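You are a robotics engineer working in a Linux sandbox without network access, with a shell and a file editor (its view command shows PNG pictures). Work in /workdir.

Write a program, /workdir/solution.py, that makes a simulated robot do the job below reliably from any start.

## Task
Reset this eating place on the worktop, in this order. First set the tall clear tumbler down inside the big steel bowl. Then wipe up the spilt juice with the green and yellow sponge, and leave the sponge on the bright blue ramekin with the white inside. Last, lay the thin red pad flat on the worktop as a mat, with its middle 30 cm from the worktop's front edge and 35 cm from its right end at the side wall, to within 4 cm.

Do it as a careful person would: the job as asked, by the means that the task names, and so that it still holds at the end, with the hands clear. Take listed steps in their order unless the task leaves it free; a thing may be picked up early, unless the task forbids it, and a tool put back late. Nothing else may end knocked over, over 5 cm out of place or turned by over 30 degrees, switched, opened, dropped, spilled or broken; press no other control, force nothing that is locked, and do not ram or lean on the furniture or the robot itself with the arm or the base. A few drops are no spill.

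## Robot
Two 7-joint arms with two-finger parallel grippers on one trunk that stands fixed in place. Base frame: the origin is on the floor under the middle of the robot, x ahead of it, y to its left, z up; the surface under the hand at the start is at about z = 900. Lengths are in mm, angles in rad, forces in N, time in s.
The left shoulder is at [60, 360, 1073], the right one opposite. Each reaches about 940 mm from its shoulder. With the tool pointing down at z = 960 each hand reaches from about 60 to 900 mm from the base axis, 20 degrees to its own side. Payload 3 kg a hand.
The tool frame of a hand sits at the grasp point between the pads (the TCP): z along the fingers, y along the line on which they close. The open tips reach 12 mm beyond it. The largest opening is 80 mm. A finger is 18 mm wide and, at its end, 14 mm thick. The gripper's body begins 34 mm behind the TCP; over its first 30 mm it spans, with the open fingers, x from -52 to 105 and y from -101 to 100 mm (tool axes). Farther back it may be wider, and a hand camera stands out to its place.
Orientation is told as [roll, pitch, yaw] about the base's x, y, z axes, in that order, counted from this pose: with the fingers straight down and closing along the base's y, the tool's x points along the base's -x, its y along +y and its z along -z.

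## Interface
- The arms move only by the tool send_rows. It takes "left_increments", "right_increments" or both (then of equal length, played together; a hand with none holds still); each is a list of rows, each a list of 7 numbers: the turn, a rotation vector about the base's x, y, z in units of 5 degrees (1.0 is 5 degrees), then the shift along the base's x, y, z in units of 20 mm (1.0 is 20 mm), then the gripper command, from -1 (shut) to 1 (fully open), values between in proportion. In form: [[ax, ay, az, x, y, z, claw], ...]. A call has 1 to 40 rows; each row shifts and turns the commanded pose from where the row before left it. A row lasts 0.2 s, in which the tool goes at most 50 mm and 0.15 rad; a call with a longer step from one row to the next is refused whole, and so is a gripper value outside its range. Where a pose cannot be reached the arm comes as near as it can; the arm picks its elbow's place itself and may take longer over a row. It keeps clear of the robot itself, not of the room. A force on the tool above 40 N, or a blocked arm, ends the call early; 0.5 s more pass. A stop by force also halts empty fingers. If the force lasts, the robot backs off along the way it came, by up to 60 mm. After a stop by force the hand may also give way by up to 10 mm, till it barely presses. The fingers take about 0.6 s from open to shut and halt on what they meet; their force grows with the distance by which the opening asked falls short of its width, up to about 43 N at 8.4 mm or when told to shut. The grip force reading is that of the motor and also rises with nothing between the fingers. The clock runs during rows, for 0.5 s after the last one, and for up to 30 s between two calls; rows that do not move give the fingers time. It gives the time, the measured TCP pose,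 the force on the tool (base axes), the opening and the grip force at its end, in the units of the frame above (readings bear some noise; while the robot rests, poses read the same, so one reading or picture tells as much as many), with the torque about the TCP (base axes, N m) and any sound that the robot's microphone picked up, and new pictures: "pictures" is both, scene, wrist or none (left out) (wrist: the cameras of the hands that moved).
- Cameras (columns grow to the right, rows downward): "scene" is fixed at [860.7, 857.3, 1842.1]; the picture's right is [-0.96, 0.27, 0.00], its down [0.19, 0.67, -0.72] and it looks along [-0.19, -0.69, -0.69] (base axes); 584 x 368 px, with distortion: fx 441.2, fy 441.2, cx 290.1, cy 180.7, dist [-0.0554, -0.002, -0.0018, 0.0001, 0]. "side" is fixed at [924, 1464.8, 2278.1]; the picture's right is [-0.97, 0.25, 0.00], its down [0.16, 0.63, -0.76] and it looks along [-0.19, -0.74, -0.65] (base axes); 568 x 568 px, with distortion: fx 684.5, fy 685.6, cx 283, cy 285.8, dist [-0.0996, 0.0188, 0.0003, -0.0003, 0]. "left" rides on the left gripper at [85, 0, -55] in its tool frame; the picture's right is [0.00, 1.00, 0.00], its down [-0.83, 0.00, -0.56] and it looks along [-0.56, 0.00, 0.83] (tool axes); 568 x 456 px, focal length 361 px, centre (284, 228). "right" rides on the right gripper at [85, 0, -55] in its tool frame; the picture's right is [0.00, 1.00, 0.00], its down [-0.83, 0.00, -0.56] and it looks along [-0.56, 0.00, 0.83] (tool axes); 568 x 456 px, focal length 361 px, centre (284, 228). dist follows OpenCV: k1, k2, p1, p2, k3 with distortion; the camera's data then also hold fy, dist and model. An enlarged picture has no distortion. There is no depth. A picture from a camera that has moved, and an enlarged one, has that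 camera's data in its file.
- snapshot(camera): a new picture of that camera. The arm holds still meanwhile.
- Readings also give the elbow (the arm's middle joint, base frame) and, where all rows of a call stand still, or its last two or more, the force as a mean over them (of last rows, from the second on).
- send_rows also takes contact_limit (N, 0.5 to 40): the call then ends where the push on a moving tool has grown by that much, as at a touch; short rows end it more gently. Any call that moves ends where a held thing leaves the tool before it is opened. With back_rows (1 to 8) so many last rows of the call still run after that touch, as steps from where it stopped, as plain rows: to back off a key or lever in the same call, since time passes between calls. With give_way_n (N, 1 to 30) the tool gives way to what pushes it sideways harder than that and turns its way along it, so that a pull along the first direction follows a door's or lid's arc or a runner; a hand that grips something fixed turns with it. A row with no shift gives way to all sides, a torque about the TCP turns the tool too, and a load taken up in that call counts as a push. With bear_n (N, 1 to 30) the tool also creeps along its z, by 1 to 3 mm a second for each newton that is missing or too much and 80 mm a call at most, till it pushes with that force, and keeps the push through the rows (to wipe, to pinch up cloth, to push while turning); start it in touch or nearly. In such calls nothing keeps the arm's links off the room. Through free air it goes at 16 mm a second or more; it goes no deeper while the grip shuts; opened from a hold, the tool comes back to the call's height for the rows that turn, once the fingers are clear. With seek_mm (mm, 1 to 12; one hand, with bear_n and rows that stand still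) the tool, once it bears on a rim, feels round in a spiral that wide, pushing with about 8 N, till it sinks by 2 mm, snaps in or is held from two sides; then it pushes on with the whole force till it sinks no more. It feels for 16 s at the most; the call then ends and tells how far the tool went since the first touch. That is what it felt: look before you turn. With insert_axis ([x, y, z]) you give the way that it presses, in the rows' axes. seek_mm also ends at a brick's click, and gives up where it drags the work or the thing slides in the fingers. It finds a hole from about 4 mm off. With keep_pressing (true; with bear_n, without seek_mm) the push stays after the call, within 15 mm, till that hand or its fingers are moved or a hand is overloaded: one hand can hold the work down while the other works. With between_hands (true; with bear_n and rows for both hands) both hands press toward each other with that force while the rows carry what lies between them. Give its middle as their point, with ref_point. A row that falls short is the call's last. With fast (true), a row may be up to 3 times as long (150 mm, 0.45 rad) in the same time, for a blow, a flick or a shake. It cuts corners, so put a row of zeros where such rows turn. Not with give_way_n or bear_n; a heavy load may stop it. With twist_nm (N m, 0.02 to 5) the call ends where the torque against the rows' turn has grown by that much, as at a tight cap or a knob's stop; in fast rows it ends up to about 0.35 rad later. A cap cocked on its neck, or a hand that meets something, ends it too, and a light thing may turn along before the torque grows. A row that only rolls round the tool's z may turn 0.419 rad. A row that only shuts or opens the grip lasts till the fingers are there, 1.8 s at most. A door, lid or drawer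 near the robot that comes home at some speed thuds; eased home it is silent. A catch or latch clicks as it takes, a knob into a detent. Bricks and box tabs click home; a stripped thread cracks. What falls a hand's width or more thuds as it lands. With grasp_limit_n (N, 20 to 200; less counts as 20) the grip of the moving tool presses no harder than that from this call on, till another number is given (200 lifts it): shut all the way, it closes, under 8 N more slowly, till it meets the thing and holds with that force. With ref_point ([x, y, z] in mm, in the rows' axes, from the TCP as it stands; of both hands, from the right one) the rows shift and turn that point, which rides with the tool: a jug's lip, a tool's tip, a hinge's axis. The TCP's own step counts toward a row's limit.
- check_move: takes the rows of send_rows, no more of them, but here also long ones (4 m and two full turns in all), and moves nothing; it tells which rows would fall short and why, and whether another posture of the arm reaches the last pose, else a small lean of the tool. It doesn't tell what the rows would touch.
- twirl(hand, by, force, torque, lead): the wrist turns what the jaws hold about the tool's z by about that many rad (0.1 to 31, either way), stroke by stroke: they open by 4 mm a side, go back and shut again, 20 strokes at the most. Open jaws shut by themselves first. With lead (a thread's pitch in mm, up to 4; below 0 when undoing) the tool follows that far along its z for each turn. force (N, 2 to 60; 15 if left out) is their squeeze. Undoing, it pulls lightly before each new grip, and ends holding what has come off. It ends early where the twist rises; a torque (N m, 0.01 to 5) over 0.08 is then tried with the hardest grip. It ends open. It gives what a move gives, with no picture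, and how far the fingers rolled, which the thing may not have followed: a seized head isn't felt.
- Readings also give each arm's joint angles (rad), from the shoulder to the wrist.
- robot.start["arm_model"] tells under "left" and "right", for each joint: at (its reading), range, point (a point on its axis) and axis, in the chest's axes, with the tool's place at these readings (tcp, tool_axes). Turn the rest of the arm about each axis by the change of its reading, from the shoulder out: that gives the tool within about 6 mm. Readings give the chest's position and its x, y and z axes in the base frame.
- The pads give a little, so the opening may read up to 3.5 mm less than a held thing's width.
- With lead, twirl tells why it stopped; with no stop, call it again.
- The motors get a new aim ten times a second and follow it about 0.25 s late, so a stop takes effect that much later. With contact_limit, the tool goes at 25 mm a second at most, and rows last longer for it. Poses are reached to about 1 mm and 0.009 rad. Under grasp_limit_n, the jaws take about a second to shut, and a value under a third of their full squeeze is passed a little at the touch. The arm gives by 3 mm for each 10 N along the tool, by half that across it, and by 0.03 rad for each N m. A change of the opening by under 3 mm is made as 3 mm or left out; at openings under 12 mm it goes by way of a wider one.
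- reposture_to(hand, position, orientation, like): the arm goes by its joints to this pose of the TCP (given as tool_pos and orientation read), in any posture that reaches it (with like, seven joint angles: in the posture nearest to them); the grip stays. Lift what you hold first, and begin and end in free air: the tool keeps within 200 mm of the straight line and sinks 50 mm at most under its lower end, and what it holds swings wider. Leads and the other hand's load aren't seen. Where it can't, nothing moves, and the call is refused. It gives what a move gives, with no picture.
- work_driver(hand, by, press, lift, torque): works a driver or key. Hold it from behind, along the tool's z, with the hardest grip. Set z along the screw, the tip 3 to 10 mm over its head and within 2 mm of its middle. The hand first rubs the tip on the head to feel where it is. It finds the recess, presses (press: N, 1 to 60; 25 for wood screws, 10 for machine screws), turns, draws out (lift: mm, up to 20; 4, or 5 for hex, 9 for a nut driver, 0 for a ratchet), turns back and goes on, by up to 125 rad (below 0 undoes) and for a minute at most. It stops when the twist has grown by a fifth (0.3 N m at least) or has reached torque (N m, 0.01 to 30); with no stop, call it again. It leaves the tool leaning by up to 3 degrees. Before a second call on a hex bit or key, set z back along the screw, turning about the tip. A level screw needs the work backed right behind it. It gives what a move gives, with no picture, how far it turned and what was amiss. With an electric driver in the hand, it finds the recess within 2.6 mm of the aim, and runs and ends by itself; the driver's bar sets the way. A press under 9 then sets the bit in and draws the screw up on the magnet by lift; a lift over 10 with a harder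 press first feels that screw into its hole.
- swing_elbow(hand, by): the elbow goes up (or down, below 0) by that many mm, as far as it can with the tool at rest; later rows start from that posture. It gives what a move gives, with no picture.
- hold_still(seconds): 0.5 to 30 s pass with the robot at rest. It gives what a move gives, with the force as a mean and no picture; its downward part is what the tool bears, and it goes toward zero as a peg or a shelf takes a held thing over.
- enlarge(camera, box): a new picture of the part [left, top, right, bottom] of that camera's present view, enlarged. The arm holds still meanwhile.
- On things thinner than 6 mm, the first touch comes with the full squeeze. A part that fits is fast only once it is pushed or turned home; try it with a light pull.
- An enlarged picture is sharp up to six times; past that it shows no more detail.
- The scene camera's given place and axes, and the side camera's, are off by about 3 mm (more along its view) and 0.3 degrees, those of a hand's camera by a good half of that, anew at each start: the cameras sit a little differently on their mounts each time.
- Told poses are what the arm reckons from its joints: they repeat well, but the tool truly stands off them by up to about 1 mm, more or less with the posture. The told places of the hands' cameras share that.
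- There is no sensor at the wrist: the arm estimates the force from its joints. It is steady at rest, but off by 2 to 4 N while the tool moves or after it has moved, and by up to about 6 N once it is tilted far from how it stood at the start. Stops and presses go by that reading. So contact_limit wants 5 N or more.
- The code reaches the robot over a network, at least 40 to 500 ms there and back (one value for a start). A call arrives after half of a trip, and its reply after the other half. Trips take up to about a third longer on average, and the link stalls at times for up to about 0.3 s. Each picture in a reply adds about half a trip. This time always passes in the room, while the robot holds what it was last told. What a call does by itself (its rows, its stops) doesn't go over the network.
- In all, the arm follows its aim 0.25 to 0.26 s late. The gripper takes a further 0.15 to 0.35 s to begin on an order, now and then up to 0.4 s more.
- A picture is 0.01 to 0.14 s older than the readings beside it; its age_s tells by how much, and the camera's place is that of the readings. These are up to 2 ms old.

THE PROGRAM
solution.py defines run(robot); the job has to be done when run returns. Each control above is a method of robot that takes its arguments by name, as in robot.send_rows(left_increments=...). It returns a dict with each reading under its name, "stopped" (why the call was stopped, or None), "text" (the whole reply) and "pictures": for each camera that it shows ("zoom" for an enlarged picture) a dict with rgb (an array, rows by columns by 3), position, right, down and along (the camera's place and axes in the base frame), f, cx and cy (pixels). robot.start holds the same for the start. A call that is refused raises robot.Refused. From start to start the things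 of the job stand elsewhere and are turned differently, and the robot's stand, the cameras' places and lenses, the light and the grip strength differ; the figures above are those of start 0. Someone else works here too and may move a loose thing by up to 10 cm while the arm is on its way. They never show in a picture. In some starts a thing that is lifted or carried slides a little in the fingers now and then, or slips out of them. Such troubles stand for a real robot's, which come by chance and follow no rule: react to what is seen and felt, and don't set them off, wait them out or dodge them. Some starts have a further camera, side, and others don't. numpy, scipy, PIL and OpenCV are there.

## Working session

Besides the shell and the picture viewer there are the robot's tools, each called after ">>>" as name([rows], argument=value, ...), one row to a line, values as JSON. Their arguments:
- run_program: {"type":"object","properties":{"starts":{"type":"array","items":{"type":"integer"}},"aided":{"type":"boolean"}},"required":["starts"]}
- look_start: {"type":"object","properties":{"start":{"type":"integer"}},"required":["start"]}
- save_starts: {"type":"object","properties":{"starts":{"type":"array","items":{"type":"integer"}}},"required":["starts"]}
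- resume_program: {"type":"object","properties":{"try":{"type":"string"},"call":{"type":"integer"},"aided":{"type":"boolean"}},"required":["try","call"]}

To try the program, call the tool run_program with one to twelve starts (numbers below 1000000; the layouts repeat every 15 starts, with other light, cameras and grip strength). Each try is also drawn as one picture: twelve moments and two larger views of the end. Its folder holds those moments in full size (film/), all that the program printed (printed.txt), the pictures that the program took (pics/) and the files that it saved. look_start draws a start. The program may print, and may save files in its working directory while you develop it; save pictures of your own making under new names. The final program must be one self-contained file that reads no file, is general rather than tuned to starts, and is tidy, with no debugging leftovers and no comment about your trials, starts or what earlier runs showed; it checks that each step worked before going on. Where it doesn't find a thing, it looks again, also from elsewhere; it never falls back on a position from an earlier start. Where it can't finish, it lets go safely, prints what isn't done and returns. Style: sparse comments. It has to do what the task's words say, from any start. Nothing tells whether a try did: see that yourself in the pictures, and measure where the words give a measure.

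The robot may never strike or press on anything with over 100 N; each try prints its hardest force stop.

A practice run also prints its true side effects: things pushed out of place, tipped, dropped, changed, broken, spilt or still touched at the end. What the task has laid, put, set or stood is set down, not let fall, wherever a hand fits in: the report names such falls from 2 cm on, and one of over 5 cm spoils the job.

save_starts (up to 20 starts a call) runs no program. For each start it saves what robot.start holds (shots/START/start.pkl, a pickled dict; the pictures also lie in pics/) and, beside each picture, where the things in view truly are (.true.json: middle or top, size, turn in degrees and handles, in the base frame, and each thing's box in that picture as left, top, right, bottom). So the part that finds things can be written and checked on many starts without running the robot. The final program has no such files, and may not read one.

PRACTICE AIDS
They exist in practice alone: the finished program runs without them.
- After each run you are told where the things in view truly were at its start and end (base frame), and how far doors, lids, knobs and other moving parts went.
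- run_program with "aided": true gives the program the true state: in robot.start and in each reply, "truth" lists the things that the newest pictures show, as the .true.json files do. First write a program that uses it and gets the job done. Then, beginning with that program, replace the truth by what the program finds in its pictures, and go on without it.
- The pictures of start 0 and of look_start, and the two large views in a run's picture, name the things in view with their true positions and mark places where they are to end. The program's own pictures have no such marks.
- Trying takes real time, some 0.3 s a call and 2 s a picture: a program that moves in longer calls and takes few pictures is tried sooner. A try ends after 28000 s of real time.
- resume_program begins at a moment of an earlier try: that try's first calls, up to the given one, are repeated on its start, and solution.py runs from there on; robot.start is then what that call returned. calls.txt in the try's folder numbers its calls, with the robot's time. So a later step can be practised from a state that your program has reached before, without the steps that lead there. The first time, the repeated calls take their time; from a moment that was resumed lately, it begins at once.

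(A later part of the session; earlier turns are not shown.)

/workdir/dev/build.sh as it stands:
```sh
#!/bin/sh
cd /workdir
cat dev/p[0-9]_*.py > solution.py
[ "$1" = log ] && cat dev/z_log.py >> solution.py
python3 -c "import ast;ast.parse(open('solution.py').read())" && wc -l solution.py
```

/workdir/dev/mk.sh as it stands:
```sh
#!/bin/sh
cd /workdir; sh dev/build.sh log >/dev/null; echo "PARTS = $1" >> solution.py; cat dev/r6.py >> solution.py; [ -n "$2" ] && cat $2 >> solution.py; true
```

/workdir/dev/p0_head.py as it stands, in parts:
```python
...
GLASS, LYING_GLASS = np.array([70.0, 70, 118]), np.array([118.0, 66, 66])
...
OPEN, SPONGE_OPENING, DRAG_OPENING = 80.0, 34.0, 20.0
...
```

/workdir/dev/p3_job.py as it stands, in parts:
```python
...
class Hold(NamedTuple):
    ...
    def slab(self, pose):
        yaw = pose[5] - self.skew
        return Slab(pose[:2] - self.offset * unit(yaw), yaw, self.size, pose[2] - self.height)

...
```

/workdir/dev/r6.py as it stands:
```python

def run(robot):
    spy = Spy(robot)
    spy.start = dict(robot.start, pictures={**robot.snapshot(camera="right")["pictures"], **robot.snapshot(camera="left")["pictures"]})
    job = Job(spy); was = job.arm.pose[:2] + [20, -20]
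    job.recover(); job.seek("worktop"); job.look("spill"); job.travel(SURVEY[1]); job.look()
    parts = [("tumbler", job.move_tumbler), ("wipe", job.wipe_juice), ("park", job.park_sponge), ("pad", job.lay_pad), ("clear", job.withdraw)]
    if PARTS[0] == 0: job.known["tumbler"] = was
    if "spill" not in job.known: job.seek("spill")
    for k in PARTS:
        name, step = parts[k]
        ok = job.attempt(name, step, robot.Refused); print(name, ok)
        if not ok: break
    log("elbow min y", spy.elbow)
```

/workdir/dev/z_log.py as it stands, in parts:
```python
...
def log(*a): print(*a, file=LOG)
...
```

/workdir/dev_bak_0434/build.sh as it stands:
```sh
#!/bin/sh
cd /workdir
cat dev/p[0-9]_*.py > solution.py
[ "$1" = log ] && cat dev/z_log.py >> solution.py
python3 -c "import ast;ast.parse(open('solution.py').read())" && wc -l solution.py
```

>>> resume_program(try="039_start5243", call=53, aided=true)

```text
start 5243: the program ran to its end; ended at 245 s after 96 calls; force stops 0; side effects: none; picture: runs/043_start5243/film.png
truly, at the start (base frame, mm): cut glass tumbler middle [811.0, -203.0, 959.0], turned -128.0 degrees; steel mixing bowl middle [530.0, 170.0, 953.0], turned -90.0 degrees; sponge middle [535.0, 6.0, 916.0]; ramekin middle [700.0, 20.0, 923.0], turned -90.0 degrees; scouring pad middle [484.0, -248.0, 905.0], turned 3.0 degrees; right end of the worktop top [965.0, -320.0, 900.0], turned -90.0 degrees; oil bottle cap middle [820.0, 285.0, 1113.0], turned -80.0 degrees; yellow egg separator middle [720.0, 138.0, 944.0], turned -115.0 degrees; oil bottle middle [820.0, 285.0, 1009.0], turned -80.0 degrees; clean floral bowl middle [730.0, 160.0, 928.0], turned -90.0 degrees; salt pot middle [700.0, 285.0, 920.0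], turned -90.0 degrees; lemon juice jug middle [715.0, 395.0, 940.0], turned 110.0 degrees; kitchen scale tare button middle [884.0, 135.0, 919.0], slid to -0.0 (shut 0.0, open 2.0)
truly, at the end (base frame, mm): cut glass tumbler middle [529.0, 166.0, 962.0], turned -91.0 degrees; steel mixing bowl middle [530.0, 170.0, 953.0], turned -90.0 degrees; sponge middle [533.0, 8.0, 916.0]; ramekin middle [700.0, 20.0, 923.0], turned -90.0 degrees; scouring pad middle [484.0, -248.0, 905.0], turned 3.0 degrees; right end of the worktop top [965.0, -320.0, 900.0], turned -90.0 degrees; yellow egg separator middle [720.0, 138.0, 944.0], turned -115.0 degrees; clean floral bowl middle [730.0, 160.0, 928.0], turned -90.0 degrees; oil bottle cap middle [820.0, 285.0, 1113.0], turned -80.0 degrees; salt pot middle [700.0, 285.0, 920.0], turned -90.0 degrees
truly, parts that move: kitchen scale tare button slides from 0 (shut) to 2 (open) mm: -0 at the start, -0 to -0 on the way, -0 at the end; dial turns from 0 (shut) to 355 (open) degrees: 0 at the start, 0 to 0 on the way, 0 at the end
Slab(xy=array([484.9, -82.3]), yaw=1.8178539276123047, size=array([90., 60., 32.]), foot=900.0)
Slab(xy=array([534.4,   6.4]), yaw=2.2096993923187256, size=array([90., 60., 32.]), foot=900.0)
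Slab(xy=array([583.4, -82.1]), yaw=1.9802415370941162, size=array([90., 60., 32.]), foot=900.0)
Slab(xy=array([533.4,   7. ]), yaw=2.25921368598938, size=array([90., 60., 32.]), foot=900.0)
```

```bash
cd /workdir && grep "choose\|contact_limit\|truth moved" runs/043_start5243/log.txt | cut -c1-125 | sed -n '1,24p'
```

```text
      choose 1728 (np.float64(-16.8), array([493. , -67.4, 946.5, -11.7,  18.6, -57.9]), 20.0, (np.float64(0.0), np.float64(4
 17 t=128.4 r rows 7 {'contact_limit': 5} [543.8, 19.7, 945.2] [  0.  22. -58.] F [0.8, 1.0, 4.0] w 20.3 gf 0.0 el [216.0, -2
 18 t=129.6 r rows 2 {'contact_limit': 20} [543.5, 18.9, 941.8] [  0.  22. -58.] F [2.0, 1.2, 7.4] w 20.3 gf 0.1 el [217.0, -
 19 t=131.0 r rows 3 {'contact_limit': 20} [538.3, 10.4, 940.7] [  0.  22. -58.] F [4.0, 5.1, 5.6] w 20.3 gf 0.1 el [212.1, -
      truth moved sponge [535.0, 6.0, 916.0] -> [531.0, 0.0, 916.0] tilt None
 20 t=132.4 r rows 3 {'contact_limit': 20} [532.4, -0.8, 940.4] [ -0.  22. -58.] F [4.1, 5.8, 7.6] w 20.3 gf 0.0 el [207.0, -
      truth moved sponge [531.0, 0.0, 916.0] -> [526.0, -10.0, 916.0] tilt None
 21 t=133.8 r rows 3 {'contact_limit': 20} [527.0, -9.4, 940.3] [ -0.  22. -58.] F [3.9, 5.3, 6.9] w 20.3 gf 0.0 el [202.0, -
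      truth moved sponge [526.0, -10.0, 916.0] -> [520.0, -19.0, 916.0] tilt None
 22 t=135.2 r rows 3 {'contact_limit': 20} [521.7, -19.6, 940.0] [ -0.  22. -58.] F [3.9, 5.7, 7.1] w 20.3 gf 0.0 el [196.9, 
      truth moved sponge [520.0, -19.0, 916.0] -> [515.0, -29.0, 916.0] tilt None
 23 t=136.6 r rows 3 {'contact_limit': 20} [515.5, -28.9, 940.6] [ -0.  22. -58.] F [4.1, 4.6, 6.1] w 20.3 gf 0.1 el [190.8, 
      truth moved sponge [515.0, -29.0, 916.0] -> [509.0, -39.0, 916.0] tilt None
 24 t=137.9 r rows 3 {'contact_limit': 20} [510.1, -39.0, 940.3] [  0.  22. -58.] F [3.1, 5.1, 6.5] w 20.3 gf 0.1 el [185.3, 
      truth moved sponge [509.0, -39.0, 916.0] -> [503.0, -49.0, 916.0] tilt None
 25 t=139.3 r rows 3 {'contact_limit': 20} [505.1, -48.2, 939.9] [ -0.  22. -58.] F [4.1, 5.9, 7.4] w 20.3 gf 0.0 el [180.0, 
      truth moved sponge [503.0, -49.0, 916.0] -> [498.0, -58.0, 916.0] tilt None
 26 t=140.7 r rows 3 {'contact_limit': 20} [499.1, -58.3, 940.3] [ -0.  22. -58.] F [3.4, 4.9, 6.8] w 20.3 gf 0.1 el [175.0, 
      truth moved sponge [498.0, -58.0, 916.0] -> [492.0, -68.0, 916.0] tilt None
 27 t=142.1 r rows 3 {'contact_limit': 20} [493.6, -67.5, 940.3] [  0.  22. -58.] F [3.0, 4.4, 6.1] w 20.3 gf 0.0 el [167.8, 
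      truth moved sponge [492.0, -68.0, 916.0] -> [487.0, -77.0, 916.0] tilt None
      truth moved sponge [487.0, -77.0, 916.0] -> [484.0, -81.0, 916.0] tilt None
      choose 144 (np.float64(8.2), array([512.1,  -8.4, 946.5, -11.6,  18.7, -58.2]), 20.0, (np.float64(-15.0), np.float64(46
 38 t=159.2 r rows 7 {'contact_limit': 5} [461.8, -95.9, 942.2] [  0.  22. -58.] F [0.6, 0.7, 4.9] w 19.9 gf 0.1 el [139.9, -
```

```bash
cd /workdir && sh dev/mk.sh "[0,1,2,3,4]"
```

```text
(no output)
```

>>> resume_program(try="039_start5237", call=77, aided=true)

```text
start 5237: the program ran to its end; ended at 535 s after 165 calls; force stops 0; side effects: none; picture: runs/044_start5237/film.png
truly, at the start (base frame, mm): cut glass tumbler middle [898.0, -296.0, 959.0], turned -146.0 degrees; steel mixing bowl middle [541.0, 168.0, 953.0], turned 94.0 degrees; sponge middle [534.0, -37.0, 916.0]; ramekin middle [750.0, 20.0, 923.0], turned -90.0 degrees; scouring pad middle [714.0, -360.0, 905.0], turned -113.0 degrees; right end of the worktop top [1015.0, -320.0, 900.0], turned -90.0 degrees
truly, at the end (base frame, mm): cut glass tumbler middle [539.0, 162.0, 962.0], turned -23.0 degrees; steel mixing bowl middle [541.0, 168.0, 953.0], turned 94.0 degrees; sponge middle [754.0, 16.0, 962.0]; ramekin middle [750.0, 20.0, 923.0], turned -90.0 degrees; scouring pad middle [751.0, -197.0, 905.0], turned -114.0 degrees; right end of the worktop top [1015.0, -320.0, 900.0], turned -90.0 degrees
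truly, parts that move: dial turns from 0 (shut) to 355 (open) degrees: 0 at the start, 0 to 0 on the way, 0 at the end; kitchen scale tare button slides from 0 (shut) to 2 (open) mm: -0 at the start, -0 to -0 on the way, -0 at the end
tumbler True
wipe True
park True
pad True
clear True
```

```bash
cd /workdir && cat > dev/show.sh <<'E'
#!/bin/sh
grep "choose\|contact_limit\|truth moved cut\|truth moved scour\|look ('tumbler\|==\|!!\|juice\|held lean\|elbow\|stopped\|fall short" /workdir/runs/$1/log.txt | sed 's/np.float64//g; s/array//g; s/ el \[.*q3 [-0-9.]*//; s/  */ /g; s/cut glass //' | awk '/truth moved tumbler/{t=$0; next} {if(t)print t; t=""; print}' | cut -c1-${2:-170}
E
sh dev/show.sh 044_start5237
```

```text
== tumbler
 look ('tumbler',) 12.0s
 look ('tumbler',) ramekin[-5.3 -1. ] pad[-1.2 -1.4] tumbler(yaw 0)[ -8.7 -22.5] 10.1s
 choose 8 (10.0, ([ 756.3, -219.5, 938.4, -11.4, 0. , 180. ]), 80.0, ((3.064177772475912), (105.57115043874616), np.int64(50), 0.0), 'gap', (38.9)) 0.0s
 choose 8 (10.0, ([ 756.3, -219.5, 938.4, -11.4, 0. , 180. ]), 80.0, ((3.064177772475912), (105.57115043874616), np.int64(50), 0.0), 'gap', (38.9)) 0.0s
 look ('tumbler',) sponge[-1.2 0.5] tumbler(yaw 176)[-1.5 0.7] 7.9s
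 choose 8 (0.0, ([ 671.3, -193. , 937.3, 41.3, -2.9, 176. ]), 80.0, ((-1.3680805733026749), (106.75877048314364), np.int64(-20), 0.0), 'gap', (38.6)) 0.0s
 look ('tumbler',) ramekin[1.3 2.1] pad[ 0.9 -0.6] tumbler(yaw 176)[ 0. -0.8] 10.0s
 31 t=278.3 r rows 12 {'contact_limit': 7} [672.8, -194.7, 936.3] [ 0. 42. 176.] F [-1.6, 0.8, 2.3] w 79.9 gf 0.1 
 truth moved tumbler [720.0, -198.0, 932.0] -> [720.0, -199.0, 957.0] tilt 84
 choose 100 ((6.3), ([ 551.3, -215.6, 1006.8, -19.2, -5.6, 196.4]), 80.0, None, 'gap', (93.9)) 0.0s
 truth moved tumbler [593.0, -208.0, 1103.0] -> [565.0, -212.0, 1031.0] tilt 22
 held lean -44 hand -20
 choose 100 ((6.0), ([ 552.7, -215.2, 1005.9, -42.2, -12.4, 196.4]), 80.0, None, 'gap', (65.3)) 0.0s
 truth moved tumbler [547.0, -216.0, 1052.0] -> [547.0, -216.0, 1029.0] tilt 2
 held lean -42 hand -44
 truth moved tumbler [547.0, -216.0, 1029.0] -> [548.0, -217.0, 980.0] tilt 2
 47 t=303.2 r rows 8 {'contact_limit': 5} [552.1, -215.6, 1007.8] [ -0. -44. -163.] F [-1.4, 4.1, -3.3] w 67.8 gf 27.2 stopped in row 7 (right hand): the force on the too
 truth moved tumbler [548.0, -217.0, 980.0] -> [547.0, -217.0, 960.0] tilt 2
 look ('tumbler',) sponge[0.4 0.7] tumbler[-1. 1.7] 9.1s
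 choose 15 (23.7, ([ 542.3, -214.8, 1006.3, 25.4, -24.1, 136.5]), 80.0, ((2.294305745404184), (106.27660817715596), 35, 0.0), 'gap', (109.4)) 0.0s
 look ('tumbler',) tumbler[ 2. -0.] 1.2s
 59 t=333.1 r rows 12 {'contact_limit': 7} [545.2, -215.7, 1006.6] [ 0. 35. 137.] F [-1.5, 1.6, 2.0] w 79.8 gf 0.0 
 look ('tumbler',) tumbler[-1.7 2.7] 9.7s
 truth moved tumbler [546.0, -217.0, 959.0] -> [545.0, -217.0, 990.0] tilt 1
 choose 4 (0, ([ 539.5, 165. , 1010.3, 23.6, 25.8, 227.6]), 80.0, None, 'gap', (119.3)) 0.0s
 truth moved tumbler [538.0, 163.0, 1009.0] -> [537.0, 162.0, 985.0] tilt 1
 74 t=367.1 r rows 8 {'contact_limit': 5} [537.1, 163.1, 1009.9] [ -0. 35. -133.] F [-3.5, 1.4, 0.7] w 68.8 gf 27.8 stopped in row 8 (right hand): the force on the tool c
 truth moved tumbler [537.0, 162.0, 985.0] -> [538.0, 163.0, 963.0] tilt 1
== wipe
 choose 120 ((5.1), ([533.4, -38.1, 926.4, 2.6, 14.8, 79.8]), 80.0, (0, (26.420481321391506), -15, 0), 'gap', (46.1)) 0.0s
 choose 120 ((5.1), ([533.4, -38.1, 926.4, 2.6, 14.8, 79.8]), 80.0, (0, (26.420481321391506), -15, 0), 'gap', (46.1)) 0.0s
 96 t=404.9 r rows 6 {'contact_limit': 5} [535.5, -36.6, 926.7] [ 0. -15. 80.] F [0.5, 1.1, -0.9] w 79.8 gf 0.0 
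 juice 2226 [ 671.7 -182.1]
 choose 72 ((12.2), ([ 686.1, -117.8, 926.4, 14.5, 3.9, 15. ]), 34.0, None, 'gap', (20.2)) 0.3s
109 t=429.2 r rows 8 {'contact_limit': 5} [653.5, -242.0, 926.9] [ 0. -15. 15.] F [-2.7, 1.2, 2.6] w 36.0 gf 7.8 stopped in row 8 (right hand): the force on the tool chan
 juice 0 
== park
 choose 210 ((6.0), ([754.3, 16.2, 972.4, 14.1, 5.1, 20. ]), 80.0, None, 'gap', (9.8)) 0.2s
 choose 612 ((6.0), ([754.3, 16.2, 972.4, 14.1, 5.1, 20. ]), 80.0, None, 'gap', (9.8)) 0.2s
132 t=473.2 r rows 9 {'contact_limit': 5} [754.9, 16.2, 969.9] [ 0. -15. 20.] F [-0.5, 1.5, 5.0] w 36.0 gf 7.9 stopped in row 9 (right hand): the force on the tool change
== pad
 choose 3456 ((1.7), ([ 750. , -196. , 922.6, -11.9, -1.4, 6.8]), 20.0, ((0.0), (22.608976426165505), 12, 300), 'gap', (53.7)) 0.0s
148 t=500.1 r rows 8 {'contact_limit': 5} [713.4, -360.7, 921.2] [-0. 12. 7.] F [-3.8, 0.3, 0.5] w 20.0 gf 0.0 stopped in row 8 (right hand): the force on the tool change
149 t=507.9 r rows 35 {'contact_limit': 20} [750.2, -194.0, 919.8] [ 0. 12. 6.] F [-2.0, -0.9, 4.9] w 20.0 gf 0.1 
 truth moved scouring pad [714.0, -360.0, 904.0] -> [749.0, -212.0, 903.0] tilt 0
 choose 3456 ((1.5), ([ 750. , -196. , 922.6, -11.9, -1.3, 6.4]), 20.0, ((0.0), (22.608976426165505), 12, 300), 'gap', (53.7)) 0.0s
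158 t=524.8 r rows 7 {'contact_limit': 5} [748.2, -212.5, 921.6] [ 0. 12. 6.] F [-1.5, -0.3, 1.4] w 20.0 gf 0.0 stopped in row 7 (right hand): the force on the tool chang
159 t=526.7 r rows 5 {'contact_limit': 20} [750.4, -197.3, 920.4] [ 0. 12. 6.] F [-1.2, -0.8, 3.6] w 20.0 gf 0.3 
 truth moved scouring pad [749.0, -211.0, 904.0] -> [751.0, -198.0, 903.0] tilt 0
== clear
elbow min y -371.1
```

```bash
cd /workdir && sh dev/mk.sh "[0]"
```

```text
(no output)
```

>>> resume_program(try="039_start5237", call=56, aided=true)

```text
start 5237: the program ran to its end; ended at 321 s after 90 calls; force stops 0; side effects: sponge was laid on the spill, not wiped over it; picture: runs/045_start5237/film.png
truly, at the start (base frame, mm): cut glass tumbler middle [898.0, -296.0, 959.0], turned -146.0 degrees; steel mixing bowl middle [541.0, 168.0, 953.0], turned 94.0 degrees; sponge middle [534.0, -37.0, 916.0]; ramekin middle [750.0, 20.0, 923.0], turned -90.0 degrees; scouring pad middle [714.0, -360.0, 905.0], turned -113.0 degrees; right end of the worktop top [1015.0, -320.0, 900.0], turned -90.0 degrees
truly, at the end (base frame, mm): cut glass tumbler middle [537.0, 164.0, 962.0], turned -98.0 degrees; steel mixing bowl middle [541.0, 168.0, 953.0], turned 94.0 degrees; sponge middle [534.0, -37.0, 916.0]; ramekin middle [750.0, 20.0, 923.0], turned -90.0 degrees; scouring pad middle [714.0, -360.0, 905.0], turned -113.0 degrees; right end of the worktop top [1015.0, -320.0, 900.0], turned -90.0 degrees; yellow egg separator middle [770.0, 138.0, 944.0], turned -115.0 degrees; clean floral bowl middle [780.0, 160.0, 928.0], turned -90.0 degrees; salt pot middle [750.0, 285.0, 920.0], turned -90.0 degrees; lemon juice jug middle [765.0, 395.0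, 940.0], turned 110.0 degrees; oil bottle cap middle [870.0, 285.0, 1113.0], turned -80.0 degrees; oil bottle middle [870.0, 285.0, 1009.0], turned -80.0 degrees; kitchen scale tare button middle [934.0, 135.0, 919.0], slid to -0.0 (shut 0.0, open 2.0)
truly, parts that move: dial turns from 0 (shut) to 355 (open) degrees: 0 at the start, 0 to 0 on the way, 0 at the end; kitchen scale tare button slides from 0 (shut) to 2 (open) mm: -0 at the start, -0 to -0 on the way, -0 at the end
tumbler True
```

```bash
cd /workdir && sh dev/show.sh 045_start5237 | head -40; cat > /tmp/x.py <<'E'

_holds = drag_holds
def drag_holds(slab, aim, turn):
    return (h for h in _holds(slab, aim, turn) if slab.size is not LYING_GLASS or h[1] != OPEN)
E
sh dev/mk.sh "[0]" /tmp/x.py
```

```text
== tumbler
 look ('tumbler',) tumbler(yaw 92)[-0.3 -0. ] 10.0s
 choose 8 None 0.0s
 choose 1347 ((51.5), ([ 808.7, -186. , 962. , 35. , 1.2, 182. ]), 20.0, (0, 62.0, 35, (90.0)), 'gap', (70.6)) 0.0s
 look ('tumbler',) tumbler(yaw 92)[-0.8 1.8] 9.2s
 24 t=183.1 r rows 6 {'contact_limit': 5} [928.4, -183.9, 962.7] [ -0. 35. -178.] F [-2.8, 0.1, 2.8] w 19.6 gf 0.1 
 25 t=190.2 r rows 31 {'contact_limit': 15} [808.8, -185.4, 968.3] [ 0. 35. -178.] F [1.4, 2.8, 7.9] w 19.8 gf 0.6 
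 truth moved tumbler [786.0, -199.0, 931.0] -> [785.0, -209.0, 931.0] tilt 87
 look ('tumbler',) ramekin[-1.2 0.4] pad[ 1.1 -1. ] tumbler(yaw 104)[-2.3 1.7] 10.0s
 choose 8 (3.3, ([ 771.4, -162.1, 937.8, 7.6, -30.5, 104. ]), 80.0, ((-1.9999999999999998), (106.46410161513775), np.int64(-30), 0.0), 'gap', (39.7)) 0.0s
 choose 8 (3.3, ([ 771.4, -162.1, 937.8, 7.6, -30.5, 104. ]), 80.0, ((-1.9999999999999998), (106.46410161513775), np.int64(-30), 0.0), 'gap', (39.7)) 0.0s
 look ('tumbler',) ramekin[-0.6 1.5] tumbler(yaw 106)[-1.7 0.7] 9.6s
 39 t=232.3 r rows 12 {'contact_limit': 7} [772.4, -163.7, 937.5] [ -0. 31. 104.] F [-2.0, 1.5, 0.9] w 80.0 gf 0.0 
 truth moved tumbler [786.0, -209.0, 931.0] -> [786.0, -209.0, 961.0] tilt 87
 choose 100 ((5.7), ([ 612. , -275.7, 1006.5, -29.7, -4.5, 188.7]), 80.0, None, 'gap', (43.9)) 0.0s
 truth moved tumbler [617.0, -273.0, 1075.0] -> [618.0, -273.0, 1028.0] tilt 14
 held lean -49 hand -30
 choose 100 ((4.2), ([ 613. , -275.5, 1005.6, -48.4, -7.4, 188.7]), 80.0, None, 'gap', (43.9)) 0.0s
 truth moved tumbler [618.0, -273.0, 1028.0] -> [602.0, -274.0, 1029.0] tilt 6
 held lean -48 hand -49
 truth moved tumbler [602.0, -274.0, 1029.0] -> [602.0, -274.0, 981.0] tilt 6
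 56 t=259.2 r rows 8 {'contact_limit': 5} [612.8, -275.8, 1008.9] [ 0. -49. -171.] F [-2.6, 2.9, 0.8] w 69.0 gf 27.7 stopped in row 7 (right hand): the force on the tool 
 truth moved tumbler [602.0, -275.0, 961.0] -> [596.0, -274.0, 959.0] tilt 0
 look ('tumbler',) pad[ 0.5 -0.4] sponge[0.4 0. ] tumbler[-1.3 1.3] 1.3s
 choose 15 (11.7, ([ 592.4, -273. , 1006.3, 34.5, 5.6, 189.3]), 80.0, ((2.294305745404184), (106.27660817715596), 35, 0.0), 'gap', (115.3)) 0.0s
 look ('tumbler',) pad[ 0.4 -0. ] tumbler[1.7 0.7] 1.2s
 67 t=279.6 r rows 12 {'contact_limit': 7} [596.0, -274.0, 1005.7] [ 0. 35. -171.] F [-4.0, 2.7, 1.1] w 80.0 gf 0.1 
 look ('tumbler',) tumbler[-1.3 2. ] 9.3s
 truth moved tumbler [596.0, -274.0, 959.0] -> [596.0, -274.0, 989.0] tilt 0
 choose 4 (0, ([ 539.1, 165. , 1010.3, 23.6, 25.9, 227.6]), 80.0, None, 'gap', (119.3)) 0.0s
 truth moved tumbler [537.0, 164.0, 1010.0] -> [537.0, 163.0, 986.0] tilt 1
 84 t=316.2 r rows 8 {'contact_limit': 5} [537.6, 163.5, 1008.9] [ 0. 35. -132.] F [0.4, 1.5, 0.4] w 68.9 gf 27.2 stopped in row 8 (right hand): the force on the tool cha
 truth moved tumbler [537.0, 163.0, 986.0] -> [537.0, 164.0, 963.0] tilt 0
elbow min y -359.1
```

>>> resume_program(try="039_start5237", call=56, aided=true)

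```text
start 5237: the program ran to its end; ended at 315 s after 89 calls; force stops 0; side effects: sponge was laid on the spill, not wiped over it; picture: runs/046_start5237/film.png
truly, at the start (base frame, mm): cut glass tumbler middle [898.0, -296.0, 959.0], turned -146.0 degrees; steel mixing bowl middle [541.0, 168.0, 953.0], turned 94.0 degrees; sponge middle [534.0, -37.0, 916.0]; ramekin middle [750.0, 20.0, 923.0], turned -90.0 degrees; scouring pad middle [714.0, -360.0, 905.0], turned -113.0 degrees; right end of the worktop top [1015.0, -320.0, 900.0], turned -90.0 degrees
truly, at the end (base frame, mm): cut glass tumbler middle [538.0, 163.0, 962.0], turned -171.0 degrees; steel mixing bowl middle [541.0, 168.0, 953.0], turned 94.0 degrees; sponge middle [534.0, -37.0, 916.0]; ramekin middle [750.0, 20.0, 923.0], turned -90.0 degrees; scouring pad middle [714.0, -360.0, 905.0], turned -113.0 degrees; right end of the worktop top [1015.0, -320.0, 900.0], turned -90.0 degrees; yellow egg separator middle [770.0, 138.0, 944.0], turned -115.0 degrees; clean floral bowl middle [780.0, 160.0, 928.0], turned -90.0 degrees; salt pot middle [750.0, 285.0, 920.0], turned -90.0 degrees; lemon juice jug middle [765.0, 395.0, 940.0], turned 110.0 degrees; oil bottle cap middle [870.0, 285.0, 1113.0], turned -80.0 degrees; oil bottle middle [870.0, 285.0, 1009.0], turned -80.0 degrees; kitchen scale tare button middle [934.0, 135.0, 919.0], slid to -0.0 (shut 0.0, open 2.0)
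truly, parts that move: dial turns from 0 (shut) to 355 (open) degrees: 0 at the start, 0 to 0 on the way, 0 at the end; kitchen scale tare button slides from 0 (shut) to 2 (open) mm: -0 at the start, -0 to -0 on the way, -0 at the end
tumbler True
```

```bash
cd /workdir && sh dev/show.sh 046_start5237 | head -40
```

```text
== tumbler
 look ('tumbler',) tumbler(yaw 92)[-0.3 0.8] 8.5s
 choose 8 None 0.0s
 choose 72 ((51.6), ([ 808.7, -185.2, 962. , 35. , 1.2, 182. ]), 20.0, (0, 62.0, 35, (90.0)), 'gap', (69.8)) 0.0s
 look ('tumbler',) tumbler(yaw 92)[-0.2 1.5] 9.5s
 24 t=181.1 r rows 6 {'contact_limit': 5} [929.0, -184.3, 962.3] [ -1. 35. -178.] F [-1.8, 2.7, 1.9] w 19.6 gf 0.0 
 25 t=188.2 r rows 31 {'contact_limit': 15} [808.3, -184.0, 966.3] [ 0. 36. -178.] F [0.4, 1.2, 5.3] w 19.6 gf 0.0 
 truth moved tumbler [785.0, -204.0, 931.0] -> [782.0, -208.0, 931.0] tilt 87
 look ('tumbler',) ramekin[-1.2 0.6] pad[ 1.2 -1. ] tumbler(yaw 106)[-1.8 0.8] 9.5s
 choose 8 (3.3, ([ 767.3, -162.4, 937.8, 8.7, -30.2, 106. ]), 80.0, ((-1.9999999999999998), (106.46410161513775), np.int64(-30), 0.0), 'gap', (40.7)) 0.0s
 choose 8 (3.3, ([ 767.3, -162.4, 937.8, 8.7, -30.2, 106. ]), 80.0, ((-1.9999999999999998), (106.46410161513775), np.int64(-30), 0.0), 'gap', (40.7)) 0.0s
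 look ('tumbler',) ramekin[0.3 1.8] tumbler(yaw 106)[-0.2 0.7] 8.1s
 39 t=228.2 r rows 12 {'contact_limit': 7} [769.7, -162.9, 938.2] [ 0. 32. 106.] F [-2.3, 1.3, 2.3] w 80.0 gf 0.0 
 truth moved tumbler [783.0, -208.0, 931.0] -> [781.0, -204.0, 945.0] tilt 69
 choose 100 ((5.6), ([ 612. , -275.7, 1006.5, -29.7, -4.5, 188.7]), 80.0, None, 'gap', (43.9)) 0.0s
 truth moved tumbler [584.0, -280.0, 1076.0] -> [585.0, -280.0, 1030.0] tilt 21
 held lean -10 hand -30
 choose 100 ((4.2), ([ 610.7, -275.9, 1006.9, -9.9, -1.5, 188.7]), 80.0, None, 'gap', (43.9)) 0.0s
 truth moved tumbler [585.0, -280.0, 1030.0] -> [600.0, -277.0, 1024.0] tilt 1
 held lean -5 hand -10
 truth moved tumbler [601.0, -277.0, 1024.0] -> [601.0, -278.0, 975.0] tilt 1
 55 t=253.6 r rows 8 {'contact_limit': 5} [610.5, -276.3, 1012.8] [ -0. -10. -171.] F [-1.5, 2.7, -1.6] w 68.8 gf 27.5 stopped in row 7 (right hand): the force on the too
 truth moved tumbler [601.0, -278.0, 975.0] -> [600.0, -278.0, 959.0] tilt 1
 56 t=255.0 r rows 4 {'contact_limit': 8} [610.8, -275.9, 1012.8] [ 0. -10. -171.] F [-2.8, 2.7, -0.4] w 68.8 gf 27.6 stopped in row 3 (right hand): the force on the tool
 look ('tumbler',) pad[ 0.7 -0.3] sponge[0.4 0.2] tumbler[-1. -0.3] 1.2s
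 choose 15 (11.7, ([ 595.7, -278.7, 1006.3, 34.6, 5.3, 188.6]), 80.0, ((2.294305745404184), (106.27660817715596), 35, 0.0), 'gap', (115.3)) 0.0s
 look ('tumbler',) pad[0.5 0. ] tumbler[2.3 1.3] 1.3s
 66 t=273.2 r rows 12 {'contact_limit': 7} [599.5, -277.3, 1005.6] [ 0. 35. -171.] F [-1.0, 0.0, 3.5] w 79.8 gf 0.1 
 look ('tumbler',) tumbler[-2.3 0.3] 9.7s
 truth moved tumbler [599.0, -277.0, 959.0] -> [599.0, -278.0, 990.0] tilt 0
 choose 4 (0, ([ 539.1, 164.6, 1010.3, 23.6, 25.8, 227.6]), 80.0, None, 'gap', (119.3)) 0.0s
 truth moved tumbler [537.0, 164.0, 1009.0] -> [538.0, 163.0, 986.0] tilt 0
 83 t=309.9 r rows 8 {'contact_limit': 5} [537.2, 163.1, 1009.3] [ 0. 35. -132.] F [-1.8, 2.0, -0.7] w 69.2 gf 28.1 stopped in row 8 (right hand): the force on the tool c
 truth moved tumbler [538.0, 163.0, 986.0] -> [537.0, 163.0, 963.0] tilt 0
elbow min y -361.2
```

```bash
cd /workdir && cat dev/build.sh && sh dev/build.sh && wc -l solution.py && awk 'length>120{print FILENAME": "FNR": "length}' solution.py; python -m pyflakes solution.py 2>&1 | head; ls
```

```text
#!/bin/sh
cd /workdir
cat dev/p[0-9]_*.py > solution.py
[ "$1" = log ] && cat dev/z_log.py >> solution.py
python3 -c "import ast;ast.parse(open('solution.py').read())" && wc -l solution.py
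1262 solution.py
1262 solution.py
python3.13: No module named pyflakes
dev
dev_bak_0434
pics
runs
shots
solution.py
start0
```

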